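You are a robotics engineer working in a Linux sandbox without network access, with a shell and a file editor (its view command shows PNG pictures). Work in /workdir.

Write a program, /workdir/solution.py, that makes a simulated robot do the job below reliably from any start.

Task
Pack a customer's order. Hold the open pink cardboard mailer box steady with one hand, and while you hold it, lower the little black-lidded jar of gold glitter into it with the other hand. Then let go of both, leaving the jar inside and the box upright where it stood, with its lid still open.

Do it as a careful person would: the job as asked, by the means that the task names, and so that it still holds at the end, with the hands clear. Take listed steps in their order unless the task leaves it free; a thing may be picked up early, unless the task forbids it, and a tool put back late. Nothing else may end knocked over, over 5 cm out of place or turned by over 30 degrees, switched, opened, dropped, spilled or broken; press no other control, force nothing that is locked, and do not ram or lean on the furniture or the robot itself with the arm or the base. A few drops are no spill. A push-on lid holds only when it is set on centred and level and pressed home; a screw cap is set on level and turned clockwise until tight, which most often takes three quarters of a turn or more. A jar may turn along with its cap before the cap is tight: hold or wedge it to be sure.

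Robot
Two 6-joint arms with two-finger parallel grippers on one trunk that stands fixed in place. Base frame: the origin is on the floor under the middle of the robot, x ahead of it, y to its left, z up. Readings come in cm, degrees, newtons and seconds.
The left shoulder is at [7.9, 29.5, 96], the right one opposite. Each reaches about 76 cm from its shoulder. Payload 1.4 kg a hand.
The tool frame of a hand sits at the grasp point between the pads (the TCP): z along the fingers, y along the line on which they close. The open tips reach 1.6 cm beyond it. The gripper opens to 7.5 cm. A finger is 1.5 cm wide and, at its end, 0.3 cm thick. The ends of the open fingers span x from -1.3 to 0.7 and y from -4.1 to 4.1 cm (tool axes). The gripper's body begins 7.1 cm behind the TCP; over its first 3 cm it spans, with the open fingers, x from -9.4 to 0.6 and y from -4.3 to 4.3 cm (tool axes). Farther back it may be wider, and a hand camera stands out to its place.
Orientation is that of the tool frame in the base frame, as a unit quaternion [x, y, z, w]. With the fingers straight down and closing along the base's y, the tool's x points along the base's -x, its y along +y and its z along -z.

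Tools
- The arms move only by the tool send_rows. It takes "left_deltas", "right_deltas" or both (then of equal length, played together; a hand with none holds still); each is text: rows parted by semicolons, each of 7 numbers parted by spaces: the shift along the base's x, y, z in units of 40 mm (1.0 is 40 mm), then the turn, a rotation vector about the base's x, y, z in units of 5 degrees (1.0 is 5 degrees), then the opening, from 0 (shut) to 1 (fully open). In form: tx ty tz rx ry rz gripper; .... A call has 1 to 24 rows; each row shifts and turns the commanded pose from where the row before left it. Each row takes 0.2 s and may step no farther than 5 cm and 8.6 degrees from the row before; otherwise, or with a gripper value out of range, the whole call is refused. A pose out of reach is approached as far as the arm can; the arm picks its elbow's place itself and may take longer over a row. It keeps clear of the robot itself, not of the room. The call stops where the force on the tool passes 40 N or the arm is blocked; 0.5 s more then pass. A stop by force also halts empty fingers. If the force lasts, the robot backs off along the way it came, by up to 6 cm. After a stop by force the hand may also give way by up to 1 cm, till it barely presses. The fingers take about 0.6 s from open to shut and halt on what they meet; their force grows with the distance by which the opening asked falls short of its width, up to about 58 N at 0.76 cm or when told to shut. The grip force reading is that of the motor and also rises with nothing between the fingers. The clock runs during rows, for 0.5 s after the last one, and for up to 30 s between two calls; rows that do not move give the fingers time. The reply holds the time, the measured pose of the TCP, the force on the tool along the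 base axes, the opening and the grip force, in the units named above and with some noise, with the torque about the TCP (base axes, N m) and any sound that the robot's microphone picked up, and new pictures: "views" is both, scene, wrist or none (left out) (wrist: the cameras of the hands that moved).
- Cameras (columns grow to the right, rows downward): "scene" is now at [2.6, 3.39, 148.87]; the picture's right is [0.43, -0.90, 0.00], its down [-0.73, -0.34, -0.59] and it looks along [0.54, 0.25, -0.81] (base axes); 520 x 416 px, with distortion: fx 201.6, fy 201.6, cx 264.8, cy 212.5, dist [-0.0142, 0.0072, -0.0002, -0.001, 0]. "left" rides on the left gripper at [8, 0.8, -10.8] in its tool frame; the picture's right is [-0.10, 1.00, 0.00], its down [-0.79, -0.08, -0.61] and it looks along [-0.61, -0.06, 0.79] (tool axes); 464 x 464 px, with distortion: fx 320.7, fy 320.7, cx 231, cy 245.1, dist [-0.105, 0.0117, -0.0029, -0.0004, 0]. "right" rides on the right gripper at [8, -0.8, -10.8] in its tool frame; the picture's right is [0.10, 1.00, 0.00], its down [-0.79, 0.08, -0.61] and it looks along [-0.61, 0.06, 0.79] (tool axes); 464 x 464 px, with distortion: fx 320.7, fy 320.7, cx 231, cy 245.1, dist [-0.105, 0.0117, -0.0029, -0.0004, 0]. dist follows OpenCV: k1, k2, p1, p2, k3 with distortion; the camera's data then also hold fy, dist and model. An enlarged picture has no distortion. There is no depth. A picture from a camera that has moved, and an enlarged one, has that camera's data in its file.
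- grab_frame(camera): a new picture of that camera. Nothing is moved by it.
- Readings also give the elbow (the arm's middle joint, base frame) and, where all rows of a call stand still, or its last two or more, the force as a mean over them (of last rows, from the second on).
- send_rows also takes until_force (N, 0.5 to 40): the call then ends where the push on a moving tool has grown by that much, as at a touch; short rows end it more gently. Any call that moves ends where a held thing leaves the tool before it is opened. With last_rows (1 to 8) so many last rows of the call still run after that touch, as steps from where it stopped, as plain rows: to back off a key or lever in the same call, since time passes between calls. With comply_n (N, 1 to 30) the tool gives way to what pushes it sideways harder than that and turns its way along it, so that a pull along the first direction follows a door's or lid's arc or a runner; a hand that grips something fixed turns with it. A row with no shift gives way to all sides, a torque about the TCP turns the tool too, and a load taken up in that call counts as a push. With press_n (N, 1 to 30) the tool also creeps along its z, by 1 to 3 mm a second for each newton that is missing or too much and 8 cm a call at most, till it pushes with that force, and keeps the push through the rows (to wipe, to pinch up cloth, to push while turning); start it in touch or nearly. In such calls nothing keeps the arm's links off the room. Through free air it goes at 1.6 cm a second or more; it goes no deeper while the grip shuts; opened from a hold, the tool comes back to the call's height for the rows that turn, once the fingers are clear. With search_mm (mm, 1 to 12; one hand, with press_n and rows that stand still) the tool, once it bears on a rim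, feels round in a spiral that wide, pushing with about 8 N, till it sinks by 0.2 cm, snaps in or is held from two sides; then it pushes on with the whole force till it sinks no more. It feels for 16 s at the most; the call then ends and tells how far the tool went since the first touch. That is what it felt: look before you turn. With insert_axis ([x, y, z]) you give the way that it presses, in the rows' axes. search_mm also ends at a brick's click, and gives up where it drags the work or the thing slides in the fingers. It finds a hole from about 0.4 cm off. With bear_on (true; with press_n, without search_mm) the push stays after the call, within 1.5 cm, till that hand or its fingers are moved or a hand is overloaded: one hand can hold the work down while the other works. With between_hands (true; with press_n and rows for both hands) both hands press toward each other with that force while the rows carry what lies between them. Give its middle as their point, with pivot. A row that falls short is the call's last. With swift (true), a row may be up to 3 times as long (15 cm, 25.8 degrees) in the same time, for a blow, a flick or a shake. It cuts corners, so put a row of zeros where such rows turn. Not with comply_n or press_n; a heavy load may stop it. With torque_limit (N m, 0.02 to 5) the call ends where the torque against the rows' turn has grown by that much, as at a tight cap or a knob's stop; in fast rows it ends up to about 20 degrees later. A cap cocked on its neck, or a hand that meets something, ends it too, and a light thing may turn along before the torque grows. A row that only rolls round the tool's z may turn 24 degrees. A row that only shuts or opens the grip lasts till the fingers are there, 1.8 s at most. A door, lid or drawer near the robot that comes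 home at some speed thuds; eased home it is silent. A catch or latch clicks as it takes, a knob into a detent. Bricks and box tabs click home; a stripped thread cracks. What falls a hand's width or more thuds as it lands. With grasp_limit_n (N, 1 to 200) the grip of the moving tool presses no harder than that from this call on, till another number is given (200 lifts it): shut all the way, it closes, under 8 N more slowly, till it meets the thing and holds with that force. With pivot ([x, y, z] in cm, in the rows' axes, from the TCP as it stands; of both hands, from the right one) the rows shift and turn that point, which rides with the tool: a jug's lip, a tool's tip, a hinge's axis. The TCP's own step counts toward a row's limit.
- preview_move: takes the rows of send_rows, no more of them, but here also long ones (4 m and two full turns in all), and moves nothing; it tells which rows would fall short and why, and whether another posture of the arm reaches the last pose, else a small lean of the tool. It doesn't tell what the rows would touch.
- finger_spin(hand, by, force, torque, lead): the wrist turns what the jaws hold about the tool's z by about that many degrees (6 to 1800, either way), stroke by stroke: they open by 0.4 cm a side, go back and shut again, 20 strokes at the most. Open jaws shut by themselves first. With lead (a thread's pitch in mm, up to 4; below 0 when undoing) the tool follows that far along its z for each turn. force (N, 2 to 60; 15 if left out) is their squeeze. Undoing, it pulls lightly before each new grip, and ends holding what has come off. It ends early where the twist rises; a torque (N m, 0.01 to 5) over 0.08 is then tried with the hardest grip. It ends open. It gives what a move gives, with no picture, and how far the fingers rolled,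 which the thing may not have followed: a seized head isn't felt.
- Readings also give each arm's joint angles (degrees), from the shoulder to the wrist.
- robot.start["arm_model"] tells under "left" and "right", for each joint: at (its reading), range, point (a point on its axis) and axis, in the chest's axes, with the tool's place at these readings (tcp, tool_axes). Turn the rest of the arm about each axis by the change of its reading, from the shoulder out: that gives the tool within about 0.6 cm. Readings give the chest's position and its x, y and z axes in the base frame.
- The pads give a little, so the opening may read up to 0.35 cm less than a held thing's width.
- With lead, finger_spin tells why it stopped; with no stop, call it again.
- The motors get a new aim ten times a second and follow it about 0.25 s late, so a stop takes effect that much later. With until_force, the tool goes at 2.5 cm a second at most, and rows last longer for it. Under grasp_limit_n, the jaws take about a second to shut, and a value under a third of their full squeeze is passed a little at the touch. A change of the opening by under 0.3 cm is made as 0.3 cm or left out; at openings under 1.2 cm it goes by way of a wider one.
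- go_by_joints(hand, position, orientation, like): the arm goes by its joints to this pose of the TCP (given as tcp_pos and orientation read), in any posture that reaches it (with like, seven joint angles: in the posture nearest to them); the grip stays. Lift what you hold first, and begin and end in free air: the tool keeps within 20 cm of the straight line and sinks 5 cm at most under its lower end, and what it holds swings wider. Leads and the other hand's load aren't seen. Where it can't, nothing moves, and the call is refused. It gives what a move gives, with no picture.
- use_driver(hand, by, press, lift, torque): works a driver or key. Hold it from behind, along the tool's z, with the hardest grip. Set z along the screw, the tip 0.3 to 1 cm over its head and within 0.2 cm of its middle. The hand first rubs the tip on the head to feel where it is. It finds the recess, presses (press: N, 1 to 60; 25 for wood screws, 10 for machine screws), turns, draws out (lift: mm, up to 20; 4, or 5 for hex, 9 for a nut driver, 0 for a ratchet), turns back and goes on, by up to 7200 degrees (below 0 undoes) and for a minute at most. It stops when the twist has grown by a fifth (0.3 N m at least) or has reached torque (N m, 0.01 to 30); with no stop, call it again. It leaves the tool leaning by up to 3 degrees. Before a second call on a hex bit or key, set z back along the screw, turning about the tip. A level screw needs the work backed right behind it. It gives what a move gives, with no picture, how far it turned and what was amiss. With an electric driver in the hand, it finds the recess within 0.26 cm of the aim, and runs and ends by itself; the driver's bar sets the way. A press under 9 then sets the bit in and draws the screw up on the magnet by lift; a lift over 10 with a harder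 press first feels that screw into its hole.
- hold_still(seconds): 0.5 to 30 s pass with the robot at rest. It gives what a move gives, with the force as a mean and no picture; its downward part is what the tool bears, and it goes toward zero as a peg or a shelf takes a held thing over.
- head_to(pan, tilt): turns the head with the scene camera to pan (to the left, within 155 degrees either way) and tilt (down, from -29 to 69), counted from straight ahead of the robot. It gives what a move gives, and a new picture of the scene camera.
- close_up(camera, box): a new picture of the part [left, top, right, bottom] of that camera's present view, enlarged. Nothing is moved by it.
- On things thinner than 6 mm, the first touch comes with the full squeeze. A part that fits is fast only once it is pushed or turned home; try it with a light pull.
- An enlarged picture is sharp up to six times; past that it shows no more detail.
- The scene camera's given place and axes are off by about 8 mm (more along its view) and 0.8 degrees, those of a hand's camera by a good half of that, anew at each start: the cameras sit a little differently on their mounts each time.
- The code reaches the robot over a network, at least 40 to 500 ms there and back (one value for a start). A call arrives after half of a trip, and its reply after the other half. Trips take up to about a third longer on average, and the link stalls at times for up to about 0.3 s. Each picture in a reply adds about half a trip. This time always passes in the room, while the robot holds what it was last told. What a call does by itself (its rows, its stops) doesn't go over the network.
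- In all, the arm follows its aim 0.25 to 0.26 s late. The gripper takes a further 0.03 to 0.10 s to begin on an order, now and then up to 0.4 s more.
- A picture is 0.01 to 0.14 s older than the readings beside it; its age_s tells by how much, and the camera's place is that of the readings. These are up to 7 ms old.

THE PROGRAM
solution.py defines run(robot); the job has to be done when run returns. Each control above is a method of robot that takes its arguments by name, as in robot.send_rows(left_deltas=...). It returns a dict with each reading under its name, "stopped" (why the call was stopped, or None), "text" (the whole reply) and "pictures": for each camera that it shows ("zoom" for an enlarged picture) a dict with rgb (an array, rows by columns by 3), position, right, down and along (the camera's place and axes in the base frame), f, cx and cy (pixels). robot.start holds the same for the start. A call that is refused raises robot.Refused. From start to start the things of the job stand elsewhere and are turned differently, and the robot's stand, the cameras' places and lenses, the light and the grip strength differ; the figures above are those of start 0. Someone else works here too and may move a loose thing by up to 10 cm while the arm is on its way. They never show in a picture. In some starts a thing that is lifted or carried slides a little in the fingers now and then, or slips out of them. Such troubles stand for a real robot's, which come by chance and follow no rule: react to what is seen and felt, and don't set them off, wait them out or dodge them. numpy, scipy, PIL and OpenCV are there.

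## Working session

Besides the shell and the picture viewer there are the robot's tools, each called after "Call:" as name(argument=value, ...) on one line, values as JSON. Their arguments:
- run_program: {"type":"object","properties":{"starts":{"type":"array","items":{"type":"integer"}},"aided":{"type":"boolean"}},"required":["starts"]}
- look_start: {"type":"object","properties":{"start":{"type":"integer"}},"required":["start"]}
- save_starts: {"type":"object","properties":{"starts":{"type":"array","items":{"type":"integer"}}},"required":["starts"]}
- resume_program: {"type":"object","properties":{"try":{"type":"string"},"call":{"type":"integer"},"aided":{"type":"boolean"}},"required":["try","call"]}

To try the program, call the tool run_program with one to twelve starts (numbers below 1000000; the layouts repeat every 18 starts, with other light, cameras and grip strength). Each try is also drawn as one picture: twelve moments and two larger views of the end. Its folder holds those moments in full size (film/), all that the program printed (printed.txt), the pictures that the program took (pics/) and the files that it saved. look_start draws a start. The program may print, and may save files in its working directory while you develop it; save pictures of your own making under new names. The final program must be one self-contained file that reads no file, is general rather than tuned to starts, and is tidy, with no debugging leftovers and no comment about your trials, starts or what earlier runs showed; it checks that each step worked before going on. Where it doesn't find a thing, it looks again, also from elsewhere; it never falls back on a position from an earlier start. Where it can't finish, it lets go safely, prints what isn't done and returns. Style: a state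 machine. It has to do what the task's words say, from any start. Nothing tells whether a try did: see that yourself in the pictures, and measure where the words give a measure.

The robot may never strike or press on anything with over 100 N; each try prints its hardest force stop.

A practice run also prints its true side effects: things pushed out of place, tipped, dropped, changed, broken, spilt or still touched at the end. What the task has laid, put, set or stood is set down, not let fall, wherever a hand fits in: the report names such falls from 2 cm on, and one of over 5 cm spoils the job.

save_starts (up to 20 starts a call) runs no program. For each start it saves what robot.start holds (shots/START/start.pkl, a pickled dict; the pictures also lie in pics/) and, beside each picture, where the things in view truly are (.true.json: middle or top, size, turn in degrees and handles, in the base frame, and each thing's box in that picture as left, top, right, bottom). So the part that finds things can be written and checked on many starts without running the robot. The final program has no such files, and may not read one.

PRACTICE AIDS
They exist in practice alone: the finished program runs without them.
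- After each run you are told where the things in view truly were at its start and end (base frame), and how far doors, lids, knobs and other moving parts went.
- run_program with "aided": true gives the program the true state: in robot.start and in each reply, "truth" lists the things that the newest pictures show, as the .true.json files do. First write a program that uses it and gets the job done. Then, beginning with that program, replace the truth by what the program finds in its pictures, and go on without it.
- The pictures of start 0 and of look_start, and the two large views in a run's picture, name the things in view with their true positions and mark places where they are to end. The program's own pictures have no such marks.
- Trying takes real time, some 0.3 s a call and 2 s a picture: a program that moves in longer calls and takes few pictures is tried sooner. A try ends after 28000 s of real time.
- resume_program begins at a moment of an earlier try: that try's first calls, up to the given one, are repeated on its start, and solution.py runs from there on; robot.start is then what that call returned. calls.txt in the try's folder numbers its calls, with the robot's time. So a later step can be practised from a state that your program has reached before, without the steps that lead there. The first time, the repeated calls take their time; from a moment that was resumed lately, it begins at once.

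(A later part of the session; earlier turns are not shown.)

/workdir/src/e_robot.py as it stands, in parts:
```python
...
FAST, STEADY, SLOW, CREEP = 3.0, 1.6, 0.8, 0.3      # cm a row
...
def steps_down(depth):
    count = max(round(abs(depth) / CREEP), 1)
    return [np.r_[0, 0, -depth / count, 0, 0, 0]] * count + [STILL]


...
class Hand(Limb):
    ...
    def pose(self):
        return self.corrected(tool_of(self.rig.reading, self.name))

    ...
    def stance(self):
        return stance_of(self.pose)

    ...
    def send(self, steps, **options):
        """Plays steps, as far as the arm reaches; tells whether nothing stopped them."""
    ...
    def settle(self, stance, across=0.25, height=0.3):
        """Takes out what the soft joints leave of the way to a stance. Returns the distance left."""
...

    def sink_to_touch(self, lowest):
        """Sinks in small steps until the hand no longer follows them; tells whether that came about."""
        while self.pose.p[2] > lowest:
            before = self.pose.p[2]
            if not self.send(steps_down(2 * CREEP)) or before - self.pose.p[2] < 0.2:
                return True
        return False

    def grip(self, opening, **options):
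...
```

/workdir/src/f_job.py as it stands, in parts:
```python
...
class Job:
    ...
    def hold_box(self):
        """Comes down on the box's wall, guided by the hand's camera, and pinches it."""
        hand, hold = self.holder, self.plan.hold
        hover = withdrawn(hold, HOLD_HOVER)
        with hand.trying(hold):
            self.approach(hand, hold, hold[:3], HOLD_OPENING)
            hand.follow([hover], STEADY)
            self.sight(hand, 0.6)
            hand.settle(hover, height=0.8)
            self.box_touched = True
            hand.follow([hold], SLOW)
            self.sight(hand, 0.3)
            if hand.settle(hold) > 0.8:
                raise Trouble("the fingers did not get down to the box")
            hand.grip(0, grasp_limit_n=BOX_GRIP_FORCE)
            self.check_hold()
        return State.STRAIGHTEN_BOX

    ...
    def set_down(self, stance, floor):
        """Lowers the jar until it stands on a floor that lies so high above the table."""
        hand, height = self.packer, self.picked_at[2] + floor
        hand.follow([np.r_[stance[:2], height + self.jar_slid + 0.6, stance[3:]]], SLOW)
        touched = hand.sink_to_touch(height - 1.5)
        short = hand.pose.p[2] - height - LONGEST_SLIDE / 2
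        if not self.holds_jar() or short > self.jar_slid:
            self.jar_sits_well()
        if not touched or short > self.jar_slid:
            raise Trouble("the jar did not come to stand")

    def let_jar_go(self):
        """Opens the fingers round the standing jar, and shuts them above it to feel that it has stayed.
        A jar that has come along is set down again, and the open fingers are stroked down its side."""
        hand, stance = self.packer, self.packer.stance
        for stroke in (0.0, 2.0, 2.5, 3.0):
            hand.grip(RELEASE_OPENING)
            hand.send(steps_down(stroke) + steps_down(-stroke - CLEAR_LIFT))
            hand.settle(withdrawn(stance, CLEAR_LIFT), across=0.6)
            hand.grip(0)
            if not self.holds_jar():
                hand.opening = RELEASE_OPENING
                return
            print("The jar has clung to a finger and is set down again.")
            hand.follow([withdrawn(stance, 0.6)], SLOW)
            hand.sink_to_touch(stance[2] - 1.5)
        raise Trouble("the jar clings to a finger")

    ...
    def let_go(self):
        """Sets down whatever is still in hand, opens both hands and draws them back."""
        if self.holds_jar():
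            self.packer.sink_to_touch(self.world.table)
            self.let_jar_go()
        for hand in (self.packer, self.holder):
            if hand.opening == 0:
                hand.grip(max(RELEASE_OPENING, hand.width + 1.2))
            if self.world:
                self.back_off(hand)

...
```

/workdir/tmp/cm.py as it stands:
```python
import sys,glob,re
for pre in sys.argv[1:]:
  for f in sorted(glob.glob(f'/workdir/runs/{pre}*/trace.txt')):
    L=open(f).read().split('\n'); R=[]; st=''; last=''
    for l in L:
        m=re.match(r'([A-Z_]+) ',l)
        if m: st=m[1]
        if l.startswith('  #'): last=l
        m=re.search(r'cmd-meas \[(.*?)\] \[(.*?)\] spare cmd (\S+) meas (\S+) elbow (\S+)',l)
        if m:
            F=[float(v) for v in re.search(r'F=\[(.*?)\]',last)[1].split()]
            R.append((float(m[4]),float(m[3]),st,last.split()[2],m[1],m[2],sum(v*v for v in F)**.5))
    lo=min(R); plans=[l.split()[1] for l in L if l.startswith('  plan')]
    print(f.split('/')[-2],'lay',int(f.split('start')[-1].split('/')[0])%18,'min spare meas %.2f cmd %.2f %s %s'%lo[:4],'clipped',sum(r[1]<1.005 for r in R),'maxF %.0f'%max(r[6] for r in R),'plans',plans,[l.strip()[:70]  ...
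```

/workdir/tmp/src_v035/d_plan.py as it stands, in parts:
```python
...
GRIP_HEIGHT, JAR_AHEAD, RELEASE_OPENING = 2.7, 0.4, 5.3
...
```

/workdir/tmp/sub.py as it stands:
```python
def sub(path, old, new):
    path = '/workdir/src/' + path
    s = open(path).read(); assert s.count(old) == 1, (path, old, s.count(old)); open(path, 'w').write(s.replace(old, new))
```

```bash
cd /workdir && python3 tmp/cm.py 041
```

```text
041_start362 lay 2 min spare meas 1.44 cmd 1.39 SIGHT_BOX r clipped 0 maxF 7 plans ['0.72', '0.32'] []
041_start363 lay 3 min spare meas 1.85 cmd 1.67 HOLD_BOX l clipped 0 maxF 9 plans ['0.82', '0.41'] []
041_start366 lay 6 min spare meas 1.34 cmd 1.40 CARRY_JAR r clipped 0 maxF 10 plans ['0.42', '0.22'] []
041_start367 lay 7 min spare meas 1.21 cmd 1.13 CARRY_JAR r clipped 0 maxF 9 plans ['0.58', '0.40'] []
041_start370 lay 10 min spare meas 2.04 cmd 2.04 HOLD_BOX l clipped 0 maxF 16 plans ['0.82', '0.28'] []
041_start371 lay 11 min spare meas 0.97 cmd 1.00 RELEASE_JAR r clipped 2 maxF 17 plans ['0.79', '0.31'] []
041_start374 lay 14 min spare meas 2.33 cmd 2.21 CARRY_JAR r clipped 0 maxF 11 plans ['0.44', '0.60'] []
041_start375 lay 15 min spare meas 1.02 cmd 1.00 LOWER_JAR r clipped 2 maxF 14 plans ['0.91', '0.50'] []
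041_start380 lay 2 min spare meas 2.22 cmd 2.17 SIGHT_BOX r clipped 0 maxF 9 plans ['0.71', '0.30'] []
041_start389 lay 11 min spare meas 1.45 cmd 1.36 LOWER_JAR r clipped 0 maxF 10 plans ['0.80', '0.33'] []
041_start393 lay 15 min spare meas 0.90 cmd 1.00 RELEASE_JAR r clipped 11 maxF 15 plans ['1.01', '0.86'] []
041_start411 lay 15 min spare meas 1.27 cmd 1.39 SIGHT_BOX r clipped 0 maxF 16 plans ['0.97', '0.46'] []
```

```bash
cd /workdir && for r in 041_start371 041_start393; do echo == $r; grep "^  plan" runs/$r/trace.txt | cut -c1-170; sed -n '/^LIFT_JAR/,/^RELEASE_BOX/p' runs/$r/trace.txt | sed 's/truth box.*//' | grep -v "cmd-meas" | sed 's/ r=\[[^]]*\]//; s/bias.*at/at/' | cut -c1-110; done
```

```text
== 041_start371
  plan 0.79 left hold [ 5.33 -4.8   3.5 ] [-50.05  55.    -0.  ] pick [55.12 -2.8  78.79 60.   40.    0.  ] place [0.   2.6  3.05] [60. 40.  0.]
  plan 0.31 left hold [ 5.35 -4.79  3.5 ] [-50.05  54.6    0.12] pick [55.18 -2.83 78.79 70.   40.    0.  ] place [-1.    2.6   3.05] [70. 40.  0.]
LIFT_JAR 65s 
  #33 67.0s r n=6 d=[0.  0.  5.6]  -> [52.75 -3.12 82.59] w=4.02 g=20 F=[ 0. -0. -2.] 
  drift [0. 0.] 
CARRY_JAR 67s 
  route gap 1.4 to [51.88 15.6  83.96 70.   40.    0.  ]
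  #35 72.8s r n=22 d=[-2.86 18.2   1.57]  -> [50.28 15.06 85.55] w=4.00 g=20 F=[-8. -6.  0.] 
  drift [0. 0.] 
LOWER_JAR 73s 
  fit l True ov 0.98 ed 74 db 0.06 d [-0.06  0.01 -0.05] [-0.  -0.2  0.2] at [ 5.31 -4.9   3.37]
  fit r True ov 0.98 ed 93 db 0.07 d [ 0.22 -0.55 -0.62] [ 0.4 -0.5 -0.2] at [-1.03  3.34  8.69]
  #39 75.8s r n=4 d=[-0.85  0.36 -0.41]  -> [49.5  15.49 85.3 ] w=4.00 g=20 F=[-4. -3. -1.] 
  #40 77.8s r n=6 d=[ 0.16  0.14 -2.84]  -> [49.63 15.58 82.72] w=4.00 g=20 F=[-3. -3.  1.] 
  fit r True ov 0.96 ed 102 db 0.04 d [ 0.05 -0.02 -0.02] [0.1 0.  0.3] at [-0.89  2.53  5.81]
  #42 80.3s r n=6 d=[-0.01  0.07 -2.58]  -> [49.58 15.68 80.33] w=4.00 g=20 F=[-2. -2.  2.] 
  #43 81.8s r n=3 d=[ 0.   0.  -0.6]  -> [49.62 15.71 79.82] w=4.00 g=19 F=[2. 2. 2.] 
  #44 83.2s r n=3 d=[ 0.   0.  -0.6]  -> [49.81 15.88 79.46] w=4.00 g=20 F=[2. 2. 2.] 
  #45 84.6s r n=3 d=[ 0.   0.  -0.6]  -> [49.89 16.13 79.38] w=4.00 g=20 F=[-12. -12.   3.] 
  residual -0.16
RELEASE_JAR 85s 
  #46 85.8s r n=1 d=[0. 0. 0.]  -> [49.95 16.16 79.4 ] w=5.32 g=0 F=[-0. -1.  2.] 
  #47 89.5s r n=15 d=[0.  0.  3.7]  -> [49.38 15.48 80.33] w=5.29 g=0 F=[-0. -0. -1.] 
  #48 91.6s r n=6 d=[0.51 0.65 2.75]  -> [49.73 16.   82.9 ] w=5.29 g=0 F=[-0. -2. -1.] 
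  #49 93.3s r n=1 d=[0. 0. 0.]  -> [49.87 16.15 83.04] w=4.02 g=17 F=[ 7.  6. -0.] 
  #50 95.4s r n=6 d=[ 0.02 -0.02 -3.06]  -> [50.25 16.45 81.83] w=4.02 g=16 F=[-1. -1.  1.] 
  #51 96.8s r n=3 d=[ 0.   0.  -0.6]  -> [50.13 16.38 80.93] w=4.02 g=16 F=[-1. -2.  1.] 
  #52 98.2s r n=3 d=[ 0.   0.  -0.6]  -> [50.17 16.45 80.61] w=4.02 g=16 F=[-1. -1.  2.] 
  #53 99.6s r n=3 d=[ 0.   0.  -0.6]  -> [50.21 16.54 80.2 ] w=4.02 g=16 F=[0. 0. 2.] 
  #54 101.0s r n=3 d=[ 0.   0.  -0.6]  -> [50.27 16.51 79.54] w=4.02 g=16 F=[-1. -1.  3.] 
  #55 102.3s r n=3 d=[ 0.   0.  -0.6]  -> [50.5  16.77 79.51] w=4.02 g=16 F=[1. 2. 3.] 
  #56 103.5s r n=1 d=[0. 0. 0.]  -> [50.4  16.76 79.45] w=5.32 g=0 F=[-5. -5.  3.] 
  #57 109.1s r n=24 d=[0.  0.  2.8]  -> [49.67 16.21 79.38] w=5.32 g=0 F=[-5. -4. -2.] 
  #58 110.7s r n=4 d=[0.  0.  0.9]  -> [49.68 16.25 80.15] w=5.32 g=0 F=[-7. -5. -1.] 
  #59 112.7s r n=6 d=[ 0.21 -0.12  2.93]  -> [49.96 16.19 83.2 ] w=5.32 g=0 F=[ 1.  0. -3.] 
  #60 116.0s r n=1 d=[0. 0. 0.]  -> [50.22 16.3  84.04] w=0.00 g=21 F=[ 5.  3. -1.] 
  #61 117.7s r n=4 d=[-0.04 -0.03  0.87]  -> [50.18 16.29 84.71] w=5.29 g=0 F=[-2. -2. -2.] 
  route gap 2.1 to [50.32 10.61 93.89 70.16 42.08 -1.08]
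  #62 121.4s r n=10 d=[-2.13 -5.62 10.01]  -> [48.03 10.67 95.92] w=5.29 g=0 F=[-6. -6. -2.] 
RELEASE_BOX 121s 
== 041_start393
  plan 1.01 left hold [ 4.84 -7.33  3.5 ] [-54.37  50.    -0.  ] pick [48.94 -8.72 78.31 90.   40.    0.  ] place [2.   3.3  3.05] [90. 40.  0.]
  plan 0.86 left hold [ 4.73 -7.28  3.25] [-54.54  50.14  -0.41] pick [ 49.01  -8.71  78.31 100.    45.     0.  ] place [-2.    3.3   3.05] [100.  45.   0.]
LIFT_JAR 65s 
  #33 67.0s r n=6 d=[0.  0.  5.6]  -> [48.61 -8.45 83.24] w=4.05 g=18 F=[ 0. -0. -3.] 
  drift [0. 0.] 
CARRY_JAR 67s 
  route gap 1.0 to [ 50.43   9.93  83.64 100.    45.     0.  ]
  #35 72.5s r n=19 d=[ 1.71 19.27  1.26]  -> [50.71 10.82 85.64] w=4.05 g=18 F=[-10.  -6.  -1.] 
  drift [0. 0.] 
LOWER_JAR 72s 
  fit l True ov 0.97 ed 60 db 0.13 d [-0.01  0.04  0.09] [-0.5  0.3  0.3] at [ 4.76 -7.32  3.37]
  fit r True ov 0.99 ed 90 db 0.09 d [-0.12 -0.49 -0.71] [ 0.7 -0.  -0.5] at [-1.49  3.72  8.4 ]
  #39 74.6s r n=3 d=[-0.84  0.09 -0.31]  -> [49.97 10.89 85.3 ] w=4.05 g=19 F=[ 1. -1.  0.] 
  #40 75.8s r n=3 d=[-0.13 -0.    0.03]  -> [49.71 10.75 85.12] w=4.05 g=18 F=[-12.  -9.  -1.] 
  #41 77.2s r n=4 d=[0.11 0.12 0.2 ]  -> [49.74 10.86 84.92] w=4.05 g=18 F=[-12.  -8.  -1.] 
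  #42 78.9s r n=5 d=[ 0.5   0.31 -2.23]  -> [50.07 11.13 82.35] w=4.05 g=19 F=[10.  6.  0.] 
  fit r True ov 1.00 ed 57 db 0.06 d [-0.08 -0.14 -0.01] [-0.3 -0.1  0.1] at [-1.59  2.99  5.09]
  #44 80.7s r n=5 d=[ 0.34  0.24 -1.8 ]  -> [50.62 11.54 81.36] w=4.05 g=18 F=[-8. -5.  0.] 
  #45 82.0s r n=3 d=[ 0.   0.  -0.6]  -> [50.83 11.71 81.27] w=4.05 g=18 F=[2. 0. 2.] 
  residual 1.30
RELEASE_JAR 82s 
  #46 83.0s r n=1 d=[0. 0. 0.]  -> [50.8  11.71 81.26] w=5.36 g=0 F=[-3. -2.  1.] 
  #47 86.6s r n=15 d=[-0.38 -0.27  3.62]  -> [50.02 11.11 83.37] w=5.36 g=0 F=[-3. -2. -1.] 
  #48 88.3s r n=5 d=[0.22 0.18 1.45]  -> [50.2  11.28 84.64] w=5.36 g=0 F=[-2. -0. -3.] 
  #49 89.7s r n=4 d=[0.08 0.04 0.19]  -> [50.41 11.42 85.4 ] w=5.36 g=0 F=[-4. -2. -1.] 
  #50 91.0s r n=3 d=[-0.05 -0.05 -0.55]  -> [50.63 11.65 86.14] w=5.36 g=0 F=[-8. -5. -1.] 
  #51 94.2s r n=1 d=[0. 0. 0.]  -> [50.36 11.46 85.06] w=0.00 g=21 F=[-5. -3. -0.] 
  #52 95.4s r n=3 d=[-0.02 -0.01  0.12]  -> [50.34 11.44 85.11] w=5.30 g=0 F=[-2. -2. -1.] 
  route gap 1.8 to [ 51.45   2.78  92.82 100.21  53.65  -1.29]
  #53 99.7s r n=14 d=[ 1.18 -7.13  9.28]  -> [51.36  4.18 95.34] w=5.30 g=0 F=[-14.  -5.  -2.] 
RELEASE_BOX 100s 
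```

```bash
cd /workdir && grep -A1 "#4[0-6] " runs/041_start393/trace.txt | grep cmd-meas | cut -c1-100; cat > solution.py <<'E'
import numpy as np, cv2
def run(robot):
    def show(tag, r):
        t = {t["name"]: t for t in r.get("truth") or []}
        print(tag, r.get("right_tcp_pos"), r.get("right_wrist_force"), {k: (t[k]["centre"], t[k]["tilt"]) for k in ("glitter jar", "mailer box") if k in t})
    r = robot.grab_frame(camera="right"); show("at", r)
    z = robot.close_up(camera="scene", box=[150, 150, 300, 270])["pictures"]["zoom"]["rgb"]
    cv2.imwrite("m.png", np.hstack([cv2.resize(np.asarray(r["pictures"]["right"]["rgb"]), (416, 416)), np.asarray(z)[:416], cv2.resize(np.asarray(robot.grab_frame(camera="left")["pictures"]["left"]["rgb"]), (416, 416))])[..., ::-1])
    for i in range(3):
        r = robot.send_rows(right_deltas="0 0 -0.075 0 0 0 0; 0 0 -0.075 0 0 0 0; 0 0 0 0 0 0 0", views="wrist"); show(i, r)
E
```

```text
      cmd-meas [-0.16  0.37 -0.  ] [0.5 0.1 0.7] spare cmd 1.00 meas 1.11 elbow 37
      cmd-meas [-0.07  0.39  0.4 ] [ 0.8 -0.2  0.7] spare cmd 1.00 meas 1.09 elbow 38
      cmd-meas [0.1  0.43 0.74] [ 0.7 -0.6  0.7] spare cmd 1.00 meas 1.22 elbow 39
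      cmd-meas [-0.12  0.26 -0.07] [0.4 0.1 0.6] spare cmd 1.00 meas 1.07 elbow 37
      cmd-meas [-0.33  0.09 -0.58] [0.1 0.4 0.6] spare cmd 1.07 meas 1.00 elbow 36
      cmd-meas [-0.3   0.09 -0.57] [0.1 0.4 0.5] spare cmd 1.07 meas 0.97 elbow 36
```

Call:
resume_program(try="041_start393", call=45, aided=true)

```text
start 393: the program ran to its end; ended at 87 s after 6 calls; force stops 0; side effects: glitter gold/cap is still touched; mailer is still touched; picture: runs/042_start393/film.png
truly, at the start (base frame, cm): mailer box middle [47.5, 8.5, 78.0], turned -100.0 degrees; glitter jar middle [49.0, -8.0, 77.6], turned -90.0 degrees; mailer lid middle [48.9, 16.5, 85.9], turned to 115.0 degrees (shut 0.0, open 115.0); lid middle [49.0, -8.0, 79.1], turned -90.0 degrees; kitchen scale tare button middle [62.4, 10.5, 77.9], slid to -0.0 (shut 0.0, open 0.2)
truly, at the end (base frame, cm): mailer box middle [47.2, 8.7, 78.0], turned -97.0 degrees; glitter jar middle [50.9, 11.4, 78.0], turned -89.0 degrees; lid middle [50.8, 11.4, 79.6], turned -89.0 degrees; mailer lid middle [48.2, 16.7, 85.9], turned to 115.0 degrees (shut 0.0, open 115.0); kitchen scale middle [71.0, 16.0, 76.9], turned -90.0 degrees; vanilla oil bottle middle [74.0, 36.0, 80.6], turned -81.0 degrees; lid middle [74.0, 36.0, 84.9], turned -81.0 degrees; plastic spoon middle [71.3, -21.9, 80.5], turned -137.0 degrees; cherry oil bottle middle [73.0, 44.0, 80.6], turned -89.0 degrees; lid middle [73.0, 44.0, 84.9], turned -89.0 degrees; mixing tub middle [71.0, -25.0, 79.9], turned -76.0 degrees; spare mixing tub middle [93.5, 12.0, 79.4], turned -82.0 degrees
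truly, parts that move: mailer lid turns from 0 (shut) to 115 (open) degrees: 115 at the start, 115 to 115 on the way, 115 at the end; kitchen scale tare button slides from 0 (shut) to 2 (open) mm: -0 at the start, -0 to -0 on the way, -0 at the end; blue pouch zip turns from 0 (shut) to 70 (open) degrees: -0 at the start, -0 to -0 on the way, -0 at the end
at None None {'glitter jar': ([50.9, 11.1, 79.3], 2), 'mailer box': ([47.2, 8.6, 78.0], 0)}
0 [50.78, 11.68, 80.63] [1.7, 1.1, 1.3] {'glitter jar': ([50.9, 11.1, 78.7], 2), 'mailer box': ([47.2, 8.6, 78.0], 0)}
1 [50.75, 11.79, 79.99] [9.0, 5.6, 0.9] {'glitter jar': ([50.9, 11.3, 78.0], 1), 'mailer box': ([47.2, 8.6, 78.0], 0)}
2 [50.68, 11.85, 79.91] [0.6, -0.9, 2.5] {'glitter jar': ([50.9, 11.4, 78.0], 1), 'mailer box': ([47.2, 8.7, 78.0], 0)}
```

```bash
cd /workdir && python3 - <<'E'
import sys; sys.path.insert(0,'tmp')
from sub import sub
sub('e_robot.py','''    def sink_to_touch(self, lowest):
        """Sinks in small steps until the hand no longer follows them; tells whether that came about."""
        while self.pose.p[2] > lowest:
            before = self.pose.p[2]
            if not self.send(steps_down(2 * CREEP)) or before - self.pose.p[2] < 0.2:
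                return True
        return False
''','''    def sink_to_touch(self, expected):
        """Sinks in small steps until the hand no longer follows them; tells whether that came about.
        Friction, too, can hold the hand for a step or two, so above the expected height it takes three."""
        stalls = 0
        while self.pose.p[2] > expected - 1.5:
            before = self.pose.p[2]
            if not self.send(steps_down(2 * CREEP)):
                return True
            stalls = stalls + 1 if before - self.pose.p[2] < 0.2 else 0
            if stalls >= (1 if self.pose.p[2] < expected + 0.35 else 3):
                return True
        return False
''')
sub('f_job.py','hand.sink_to_touch(height - 1.5)','hand.sink_to_touch(height)')
sub('f_job.py','hand.sink_to_touch(stance[2] - 1.5)','hand.sink_to_touch(stance[2])')
sub('f_job.py','self.packer.sink_to_touch(self.world.table)','self.packer.sink_to_touch(self.world.table + GRIP_HEIGHT)')
E
./build.sh debug; grep -h residual runs/03[56]*/trace.txt runs/04[01]*/trace.txt | awk '{print $2}' | sort -n | tr '\n' ' '; cp -r src tmp/src_v043
```

```text
1485 solution.py
-1.12 -0.22 -0.19 -0.17 -0.16 -0.14 -0.13 -0.07 -0.06 -0.06 -0.05 -0.05 -0.04 -0.03 -0.03 -0.01 -0.01 -0.00 -0.00 0.00 0.01 0.01 0.03 0.03 0.03 0.04 0.04 0.04 0.04 0.05 0.05 0.05 0.05 0.07 0.09 0.13 0.13 0.26 0.28 0.39 1.30 
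```

Call:
run_program(starts=[393,429,447,465,407,425,398,381,388,384,385,392])

```text
start 393: the program ran to its end; ended at 116 s after 62 calls; force stops 0; side effects: none; picture: runs/043_start393/film.png
truly, at the start (base frame, cm): mailer box middle [47.5, 8.5, 78.0], turned -100.0 degrees; glitter jar middle [49.0, -8.0, 77.6], turned -90.0 degrees; mailer lid middle [48.9, 16.5, 85.9], turned to 115.0 degrees (shut 0.0, open 115.0); lid middle [49.0, -8.0, 79.1], turned -90.0 degrees; kitchen scale tare button middle [62.4, 10.5, 77.9], slid to -0.0 (shut 0.0, open 0.2)
truly, at the end (base frame, cm): mailer box middle [47.7, 8.4, 78.0], turned -100.0 degrees; glitter jar middle [50.9, 10.7, 78.0], turned -91.0 degrees; mailer lid middle [49.1, 16.3, 85.9], turned to 115.0 degrees (shut 0.0, open 115.0)
truly, parts that move: mailer lid turns from 0 (shut) to 115 (open) degrees: 115 at the start, 115 to 115 on the way, 115 at the end; kitchen scale tare button slides from 0 (shut) to 2 (open) mm: -0 at the start, -0 to -0 on the way, -0 at the end; blue pouch zip turns from 0 (shut) to 70 (open) degrees: -0 at the start, -0 to -0 on the way, -0 at the end
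Done: the jar is in the box, which stands open where it stood.

start 429: the program ran to its end; ended at 118 s after 65 calls; force stops 0; side effects: none; picture: runs/043_start429/film.png
truly, at the start (base frame, cm): mailer box middle [47.5, 8.5, 78.0], turned -100.0 degrees; glitter jar middle [49.0, -8.0, 77.6], turned -90.0 degrees; mailer lid middle [48.9, 16.5, 85.9], turned to 115.0 degrees (shut 0.0, open 115.0); lid middle [49.0, -8.0, 79.1], turned -90.0 degrees; kitchen scale tare button middle [62.4, 10.5, 77.9], slid to -0.0 (shut 0.0, open 0.2)
truly, at the end (base frame, cm): mailer box middle [47.6, 8.6, 78.0], turned -100.0 degrees; glitter jar middle [50.8, 7.0, 78.0], turned -95.0 degrees; mailer lid middle [49.0, 16.5, 85.9], turned to 115.0 degrees (shut 0.0, open 115.0)
truly, parts that move: mailer lid turns from 0 (shut) to 115 (open) degrees: 115 at the start, 114.8 to 115 on the way, 115 at the end; kitchen scale tare button slides from 0 (shut) to 2 (open) mm: -0 at the start, -0 to -0 on the way, -0 at the end; blue pouch zip turns from 0 (shut) to 70 (open) degrees: -0 at the start, -0 to -0 on the way, -0 at the end
Done: the jar is in the box, which stands open where it stood.

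start 447: the program ran to its end; ended at 127 s after 59 calls; force stops 0; side effects: none; picture: runs/043_start447/film.png
truly, at the start (base frame, cm): mailer box middle [47.5, 8.5, 78.0], turned -100.0 degrees; glitter jar middle [49.0, -8.0, 77.6], turned -90.0 degrees; lid middle [49.0, -8.0, 79.1], turned -90.0 degrees; mailer lid middle [48.8, 16.5, 85.9], turned to 115.0 degrees (shut 0.0, open 115.0); kitchen scale tare button middle [62.4, 10.5, 77.9], slid to -0.0 (shut 0.0, open 0.2)
truly, at the end (base frame, cm): mailer box middle [47.8, 8.3, 78.0], turned -101.0 degrees; glitter jar middle [51.0, 10.3, 78.0], turned -91.0 degrees; mailer lid middle [49.4, 16.2, 85.9], turned to 115.0 degrees (shut 0.0, open 115.0)
truly, parts that move: mailer lid turns from 0 (shut) to 115 (open) degrees: 115 at the start, 115 to 115 on the way, 115 at the end; kitchen scale tare button slides from 0 (shut) to 2 (open) mm: -0 at the start, -0 to -0 on the way, -0 at the end; blue pouch zip turns from 0 (shut) to 70 (open) degrees: -0 at the start, -0 to -0 on the way, -0 at the end
Done: the jar is in the box, which stands open where it stood.

start 465: the program ran to its end; ended at 108 s after 61 calls; force stops 0; side effects: none; picture: runs/043_start465/film.png
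truly, at the start (base frame, cm): mailer box middle [47.5, 8.5, 78.0], turned -100.0 degrees; glitter jar middle [49.0, -8.0, 77.6], turned -90.0 degrees; mailer lid middle [48.9, 16.5, 85.9], turned to 115.0 degrees (shut 0.0, open 115.0); lid middle [49.0, -8.0, 79.1], turned -90.0 degrees; kitchen scale tare button middle [62.4, 10.5, 77.9], slid to -0.0 (shut 0.0, open 0.2); plastic spoon middle [71.3, -21.9, 80.5], turned -137.0 degrees
truly, at the end (base frame, cm): mailer box middle [47.6, 8.4, 78.0], turned -101.0 degrees; glitter jar middle [51.4, 10.7, 78.0], turned -119.0 degrees; mailer lid middle [49.1, 16.4, 85.9], turned to 115.0 degrees (shut 0.0, open 115.0)
truly, parts that move: mailer lid turns from 0 (shut) to 115 (open) degrees: 115 at the start, 114.4 to 115 on the way, 115 at the end; kitchen scale tare button slides from 0 (shut) to 2 (open) mm: -0 at the start, -0 to -0 on the way, -0 at the end; blue pouch zip turns from 0 (shut) to 70 (open) degrees: -0 at the start, -0 to -0 on the way, -0 at the end
Done: the jar is in the box, which stands open where it stood.

start 407: the program ran to its end; ended at 103 s after 58 calls; force stops 0; side effects: none; picture: runs/043_start407/film.png
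truly, at the start (base frame, cm): mailer box middle [48.1, 16.4, 78.0], turned -140.0 degrees; glitter jar middle [54.0, -3.0, 77.6], turned -90.0 degrees; mailer lid middle [54.3, 21.6, 85.9], turned to 115.0 degrees (shut 0.0, open 115.0); lid middle [54.0, -3.0, 79.1], turned -90.0 degrees
truly, at the end (base frame, cm): mailer box middle [47.9, 16.2, 78.0], turned -141.0 degrees; glitter jar middle [50.5, 15.6, 78.0], turned -90.0 degrees; mailer lid middle [54.1, 21.4, 85.9], turned to 115.0 degrees (shut 0.0, open 115.0); lid middle [50.5, 15.6, 79.5], turned -90.0 degrees
truly, parts that move: mailer lid turns from 0 (shut) to 115 (open) degrees: 115 at the start, 114.6 to 115 on the way, 115 at the end; kitchen scale tare button slides from 0 (shut) to 2 (open) mm: -0 at the start, -0 to -0 on the way, -0 at the end; blue pouch zip turns from 0 (shut) to 70 (open) degrees: -0 at the start, -0 to -0 on the way, -0 at the end
Done: the jar is in the box, which stands open where it stood.

start 425: the program ran to its end; ended at 116 s after 59 calls; force stops 0; side effects: none; picture: runs/043_start425/film.png
truly, at the start (base frame, cm): mailer box middle [48.1, 16.4, 78.0], turned -140.0 degrees; glitter jar middle [54.0, -3.0, 77.6], turned -90.0 degrees; mailer lid middle [54.3, 21.6, 85.9], turned to 115.0 degrees (shut 0.0, open 115.0); lid middle [54.0, -3.0, 79.1], turned -90.0 degrees; kitchen scale tare button middle [67.4, 15.5, 77.9], slid to -0.0 (shut 0.0, open 0.2)
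truly, at the end (base frame, cm): mailer box middle [48.0, 16.3, 78.0], turned -140.0 degrees; glitter jar middle [51.1, 16.0, 78.0], turned -90.0 degrees; mailer lid middle [54.3, 21.4, 85.9], turned to 115.0 degrees (shut 0.0, open 115.0); lid middle [51.1, 16.0, 79.5], turned -90.0 degrees
truly, parts that move: mailer lid turns from 0 (shut) to 115 (open) degrees: 115 at the start, 114.8 to 115 on the way, 115 at the end; kitchen scale tare button slides from 0 (shut) to 2 (open) mm: -0 at the start, -0 to -0 on the way, -0 at the end; blue pouch zip turns from 0 (shut) to 70 (open) degrees: -0 at the start, -0 to -0 on the way, -0 at the end
Done: the jar is in the box, which stands open where it stood.

start 398: the program ran to its end; ended at 115 s after 58 calls; force stops 0; side effects: none; picture: runs/043_start398/film.png
truly, at the start (base frame, cm): mailer box middle [42.2, 13.4, 78.0], turned -113.0 degrees; glitter jar middle [49.0, -8.0, 77.6], turned -90.0 degrees; mailer lid middle [45.3, 20.8, 85.9], turned to 115.0 degrees (shut 0.0, open 115.0); lid middle [49.0, -8.0, 79.1], turned -90.0 degrees; kitchen scale tare button middle [62.4, 10.5, 77.9], slid to -0.0 (shut 0.0, open 0.2)
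truly, at the end (base frame, cm): mailer box middle [42.3, 13.5, 78.0], turned -113.0 degrees; glitter jar middle [45.2, 14.0, 78.0], turned -90.0 degrees; mailer lid middle [45.4, 20.9, 85.9], turned to 114.7 degrees (shut 0.0, open 115.0); lid middle [45.2, 14.0, 79.5], turned -90.0 degrees
truly, parts that move: mailer lid turns from 0 (shut) to 115 (open) degrees: 115 at the start, 114.7 to 115 on the way, 114.7 at the end; kitchen scale tare button slides from 0 (shut) to 2 (open) mm: -0 at the start, -0 to -0 on the way, -0 at the end; blue pouch zip turns from 0 (shut) to 70 (open) degrees: -0 at the start, -0 to -0 on the way, -0 at the end
Done: the jar is in the box, which stands open where it stood.

start 381: the program ran to its end; ended at 133 s after 76 calls; force stops 0; side effects: none; picture: runs/043_start381/film.png
truly, at the start (base frame, cm): mailer box middle [50.6, 14.1, 78.0], turned -56.0 degrees; glitter jar middle [59.0, -13.0, 77.6], turned -90.0 degrees; mailer lid middle [46.0, 20.8, 85.9], turned to 115.0 degrees (shut 0.0, open 115.0); lid middle [59.0, -13.0, 79.1], turned -90.0 degrees
truly, at the end (base frame, cm): mailer box middle [50.3, 14.1, 78.0], turned -56.0 degrees; glitter jar middle [48.3, 11.6, 78.0], turned -91.0 degrees; mailer lid middle [45.7, 20.7, 85.9], turned to 114.6 degrees (shut 0.0, open 115.0)
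truly, parts that move: mailer lid turns from 0 (shut) to 115 (open) degrees: 115 at the start, 114.6 to 115 on the way, 114.6 at the end; kitchen scale tare button slides from 0 (shut) to 2 (open) mm: -0 at the start, -0 to -0 on the way, -0 at the end; blue pouch zip turns from 0 (shut) to 70 (open) degrees: -0 at the start, -0 to -0 on the way, -0 at the end
HOLD_BOX: the fingers did not get down to the box
Done: the jar is in the box, which stands open where it stood.

start 388: the program ran to its end; ended at 105 s after 59 calls; force stops 0; side effects: none; picture: runs/043_start388/film.png
truly, at the start (base frame, cm): mailer box middle [46.4, 9.8, 78.0], turned -68.0 degrees; glitter jar middle [54.0, -8.0, 77.6], turned -90.0 degrees; mailer lid middle [43.4, 17.3, 85.9], turned to 115.0 degrees (shut 0.0, open 115.0); lid middle [54.0, -8.0, 79.1], turned -90.0 degrees; kitchen scale tare button middle [67.4, 10.5, 77.9], slid to -0.0 (shut 0.0, open 0.2)
truly, at the end (base frame, cm): mailer box middle [46.7, 10.1, 78.0], turned -69.0 degrees; glitter jar middle [43.8, 9.3, 78.0], turned -92.0 degrees; mailer lid middle [43.8, 17.6, 85.9], turned to 114.7 degrees (shut 0.0, open 115.0); lid middle [43.8, 9.3, 79.5], turned -92.0 degrees
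truly, parts that move: mailer lid turns from 0 (shut) to 115 (open) degrees: 115 at the start, 114.7 to 115 on the way, 114.7 at the end; kitchen scale tare button slides from 0 (shut) to 2 (open) mm: -0 at the start, -0 to -0 on the way, -0 at the end; blue pouch zip turns from 0 (shut) to 70 (open) degrees: -0 at the start, -0 to -0 on the way, -0 at the end
Done: the jar is in the box, which stands open where it stood.

start 384: the program ran to its end; ended at 105 s after 61 calls; force stops 0; side effects: none; picture: runs/043_start384/film.png
truly, at the start (base frame, cm): mailer box middle [53.5, 20.2, 78.0], turned 156.0 degrees; glitter jar middle [54.0, -8.0, 77.6], turned -90.0 degrees; lid middle [54.0, -8.0, 79.1], turned -90.0 degrees; mailer lid middle [60.9, 16.9, 85.9], turned to 115.0 degrees (shut 0.0, open 115.0); kitchen scale tare button middle [67.4, 10.5, 77.9], slid to -0.0 (shut 0.0, open 0.2)
truly, at the end (base frame, cm): mailer box middle [53.6, 20.0, 78.0], turned 157.0 degrees; glitter jar middle [52.7, 17.8, 78.0], turned -92.0 degrees; lid middle [52.7, 17.8, 79.5], turned -92.0 degrees
truly, parts that move: mailer lid turns from 0 (shut) to 115 (open) degrees: 115 at the start, 115 to 115 on the way, 115 at the end; kitchen scale tare button slides from 0 (shut) to 2 (open) mm: -0 at the start, -0 to -0 on the way, -0 at the end; blue pouch zip turns from 0 (shut) to 70 (open) degrees: -0 at the start, -0 to -0 on the way, -0 at the end
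Done: the jar is in the box, which stands open where it stood.

start 385: the program ran to its end; ended at 98 s after 59 calls; force stops 0; side effects: none; picture: runs/043_start385/film.png
truly, at the start (base frame, cm): mailer box middle [56.5, 11.5, 78.0], turned -10.0 degrees; glitter jar middle [59.0, -8.0, 77.6], turned -90.0 degrees; mailer lid middle [48.5, 12.9, 85.9], turned to 115.0 degrees (shut 0.0, open 115.0); lid middle [59.0, -8.0, 79.1], turned -90.0 degrees
truly, at the end (base frame, cm): mailer box middle [56.5, 11.5, 78.0], turned -10.0 degrees; glitter jar middle [57.3, 9.0, 78.0], turned -91.0 degrees; mailer lid middle [48.6, 13.0, 85.9], turned to 115.0 degrees (shut 0.0, open 115.0)
truly, parts that move: mailer lid turns from 0 (shut) to 115 (open) degrees: 115 at the start, 114.5 to 115 on the way, 115 at the end; kitchen scale tare button slides from 0 (shut) to 2 (open) mm: -0 at the start, -0 to -0 on the way, -0 at the end; blue pouch zip turns from 0 (shut) to 70 (open) degrees: -0 at the start, -0 to -0 on the way, -0 at the end
Done: the jar is in the box, which stands open where it stood.

start 392: the program ran to its end; ended at 95 s after 58 calls; force stops 0; side effects: none; picture: runs/043_start392/film.png
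truly, at the start (base frame, cm): mailer box middle [55.1, 12.1, 78.0], turned -174.0 degrees; glitter jar middle [54.0, -3.0, 77.6], turned -90.0 degrees; lid middle [54.0, -3.0, 79.1], turned -90.0 degrees; mailer lid middle [63.1, 12.9, 85.9], turned to 115.0 degrees (shut 0.0, open 115.0)
truly, at the end (base frame, cm): mailer box middle [55.1, 12.3, 78.0], turned -174.0 degrees; glitter jar middle [55.8, 9.3, 78.0], turned -90.0 degrees
truly, parts that move: mailer lid turns from 0 (shut) to 115 (open) degrees: 115 at the start, 115 to 115 on the way, 115 at the end; blue pouch zip turns from 0 (shut) to 70 (open) degrees: -0 at the start, -0 to -0 on the way, -0 at the end; kitchen scale tare button slides from 0 (shut) to 2 (open) mm: -0 at the start, -0 to -0 on the way, -0 at the end
Done: the jar is in the box, which stands open where it stood.
```

```bash
cd /workdir && python3 tmp/cm.py 043; grep -h residual runs/043*/trace.txt | awk '{print $2}' | tr '\n' ' '
```

```text
043_start381 lay 3 min spare meas 1.56 cmd 1.59 RECOVER l clipped 0 maxF 10 plans ['0.86', '1.21', '0.68'] ['TROUBLE the fingers did not get down to the box']
043_start384 lay 6 min spare meas 1.52 cmd 1.48 LOWER_JAR r clipped 0 maxF 9 plans ['0.42', '0.25'] []
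043_start385 lay 7 min spare meas 1.55 cmd 1.36 CARRY_JAR r clipped 0 maxF 10 plans ['0.58', '0.41'] []
043_start388 lay 10 min spare meas 2.82 cmd 2.77 HOLD_BOX l clipped 0 maxF 7 plans ['0.82', '0.36'] []
043_start392 lay 14 min spare meas 1.24 cmd 1.25 CARRY_JAR r clipped 0 maxF 10 plans ['0.37', '0.65'] []
043_start393 lay 15 min spare meas 1.01 cmd 1.00 RELEASE_JAR r clipped 11 maxF 12 plans ['1.01', '0.84'] []
043_start398 lay 2 min spare meas 1.17 cmd 1.17 RELEASE_JAR r clipped 0 maxF 9 plans ['0.74', '0.27'] []
043_start407 lay 11 min spare meas 1.13 cmd 1.00 RELEASE_JAR r clipped 2 maxF 17 plans ['0.83', '0.31'] []
043_start425 lay 11 min spare meas 1.39 cmd 1.61 SIGHT_BOX r clipped 0 maxF 10 plans ['0.79', '0.32'] []
043_start429 lay 15 min spare meas 2.22 cmd 1.84 SIGHT_BOX r clipped 0 maxF 12 plans ['0.90', '0.75'] []
043_start447 lay 15 min spare meas 0.84 cmd 1.00 RELEASE_JAR r clipped 3 maxF 13 plans ['0.99', '0.90'] []
043_start465 lay 15 min spare meas 1.48 cmd 1.45 LOWER_JAR r clipped 0 maxF 11 plans ['0.99', '0.85'] []
0.02 0.02 0.03 0.00 -0.12 -0.04 -0.04 0.03 0.01 -0.10 -0.06 0.11 
```

```bash
cd /workdir && sed -n '/^PLAN_ALL/,/^STRAIGHTEN/p' runs/043_start381/trace.txt | sed 's/truth box.*//; s/bias.*at/at/; s/ spare cmd.*//' | cut -c1-150 | head -36; grep -B3 -A3 "residual -1.12" runs/0*/trace.txt | cut -c1-170; grep -n "residual 0.39" runs/0*/trace.txt
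```

```text
PLAN_ALL 8s 
  plan 0.86 left hold [4.68 7.62 3.79] [-101.68   45.     14.  ] pick [ 58.12 -14.24  78.42  30.    45.     0.  ] place [-0.   -4.    3.05] [30. 45.  
HOLD_BOX 8s 
  route gap 2.5 to [46.04 13.21 94.37 -0.   10.    0.  ]
  #6 15.1s l n=15 d=[ 20.23 -30.13  -5.18] r=[ -0.4   0.2 -18.5]  -> [46.42 13.86 95.3 ] w=7.49 g=0 F=[-4.  1.  0.] 
      cmd-meas [-0.2   0.   -0.49] [ 0.4  0.4 -0. ]
  fit l True ov 0.99 ed 135 db 0.13 d [-0.17 -0.23  0.02] [-0.1 -0.1  0.1] at [-2.24 -3.72 19.47]
  route gap 2.4 to [  59.42   15.29   85.89 -101.68   35.     14.  ]
  #8 20.3s l n=18 d=[13.03  2.17 -9.27] r=[  -5.2  -22.9 -104.3]  -> [59.24 15.91 86.14] w=5.59 g=0 F=[-8.  1. -0.] 
      cmd-meas [ 0.01  0.12 -0.6 ] [-0.2  0.5 -0.3]
  fit l True ov 0.99 ed 92 db 0.23 d [ 0.22 -0.37 -0.04] [ 0.9 -0.4 -0.1] at [ 3.57  8.08 10.32]
  #10 22.2s l n=6 d=[ 0.21 -1.32 -2.46] r=[-10.9   3.4  -2.9]  -> [59.57 14.6  83.51] w=5.59 g=0 F=[-8. -0.  0.] 
      cmd-meas [-0.11  0.12 -0.43] [-0.5  0.3 -0.1]
  fit l True ov 0.98 ed 89 db 0.15 d [-0.04 -0.07 -0.05] [-0.   0.2 -0.3] at [4.85 7.58 7.63]
  #12 24.6s l n=7 d=[-0.07  0.06 -3.78] r=[-0.2 -0.3  0.5]  -> [59.65 14.63 80.11] w=5.59 g=0 F=[ 1. -0.  0.] 
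      cmd-meas [-0.26  0.15 -0.81] [-0.4  1.1  0.1]
  fit l True ov 0.97 ed 71 db 0.12 d [-0.03 -0.01  0.05] [-0.2 -0.2  0.1] at [4.87 7.61 4.26]
  #14 25.9s l n=3 d=[-0.13  0.04 -0.43] r=[0.3 1.  0. ]  -> [59.22 14.72 79.17] w=5.59 g=0 F=[-6. -0.  1.] 
      cmd-meas [ 0.05  0.1  -0.3 ] [-0.2  0.2  0.3]
  #15 27.1s l n=3 d=[ 0.3  -0.05  0.51] r=[ 0.2 -0.9  0.2]  -> [59.55 14.65 79.22] w=5.59 g=0 F=[ 1. -0. -0.] 
      cmd-meas [0.02 0.11 0.16] [-0.1 -0.1  0. ]
  #16 28.3s l n=3 d=[-0.03  0.02  0.46] r=[ 0.1 -0.3 -0.2]  -> [59.2  14.71 78.87] w=5.59 g=0 F=[ 7. -0. -2.] 
      cmd-meas [0.35 0.07 0.97] [ 0.1 -1.  -0.1]
  TROUBLE the fingers did not get down to the box
RECOVER 28s 
  #18 32.3s l n=9 d=[0.   0.   5.01] r=[0. 0. 0.]  -> [59.34 14.76 84.01] w=5.59 g=0 F=[ 1. -1. -1.] 
      cmd-meas [0.21 0.02 0.84] [ 0.  -1.1 -0.1]
  route gap 1.6 to [  59.12   15.34   85.09 -101.42   35.38   13.2 ]
  #19 34.2s l n=4 d=[-0.34  1.76  1.25] r=[ 9.5 -2.1  2.3]  -> [59.31 16.79 85.51] w=5.59 g=0 F=[ 7.  1. -0.] 
      cmd-meas [-0.11 -0.24  0.6 ] [ 0.4 -0.8  0. ]
SURVEY 34s 
  route gap 2.9 to [ 26.  44. 100.  20.  10.   0.]
  #20 39.8s l n=24 d=[-33.44  28.39  14.66] r=[ -1.8  32.4 123.2]  -> [ 25.76  44.99 100.65] w=7.49 g=0 F=[4. 2. 1.] 
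  #21 40.7s l n=2 d=[0. 0. 0.] r=[0. 0. 0.]  -> [ 25.74  45.01 100.65] w=7.49 g=0 F=[3. 0. 1.] 
      cmd-meas [ 0.03 -0.07  0.12] [-0.5 -0.  -0.2]
  scene box (array([50.72, 13.21, 75.7 ]), np.float64(-56.7), np.float64(116.2), np.float64(0.99), 158)
runs/036_start335/trace.txt-  #48 84.9s r n=3 d=[ 0.   0.  -0.6] r=[0. 0. 0.]  -> [50.11 16.   80.45] w=4.03 g=19 F=[5. 5. 1.] 
runs/036_start335/trace.txt-  #49 86.2s r n=3 d=[ 0.   0.  -0.6] r=[0. 0. 0.]  -> [50.21 16.14 80.21] w=4.03 g=19 F=[2. 1. 2.] 
runs/036_start335/trace.txt-  #50 87.4s r n=3 d=[ 0.   0.  -0.6] r=[0. 0. 0.]  -> [50.37 16.35 80.21] w=4.03 g=19 F=[1. 2. 4.] 
runs/036_start335/trace.txt:  residual -1.12
runs/036_start335/trace.txt-RELEASE_JAR 87s truth box None None/None jar None/None
runs/036_start335/trace.txt-  #51 88.4s r n=1 d=[0. 0. 0.] r=[0. 0. 0.]  -> [50.26 16.27 79.98] w=5.31 g=0 F=[-2. -1.  3.] 
runs/036_start335/trace.txt-  #52 92.0s r n=15 d=[0.  0.  3.7] r=[0. 0. 0.]  -> [49.7  15.8  81.09] w=5.31 g=0 F=[-1. -2. -2.] 
runs/041_start411/trace.txt:91:  residual 0.39
```

```bash
cd /workdir && python3 - <<'E'
import sys; sys.path.insert(0,'tmp')
from sub import sub
sub('f_job.py','if hand.settle(hold) > 0.8:','if hand.settle(hold) > 1.2:')
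E
grep -n "drift" runs/036_start335/trace.txt | cut -c1-60; ./build.sh debug box
```

```text
52:  drift [0. 0.] truth box None None/None jar None/None
56:  drift None truth box None None/None jar None/None
1515 solution.py
```

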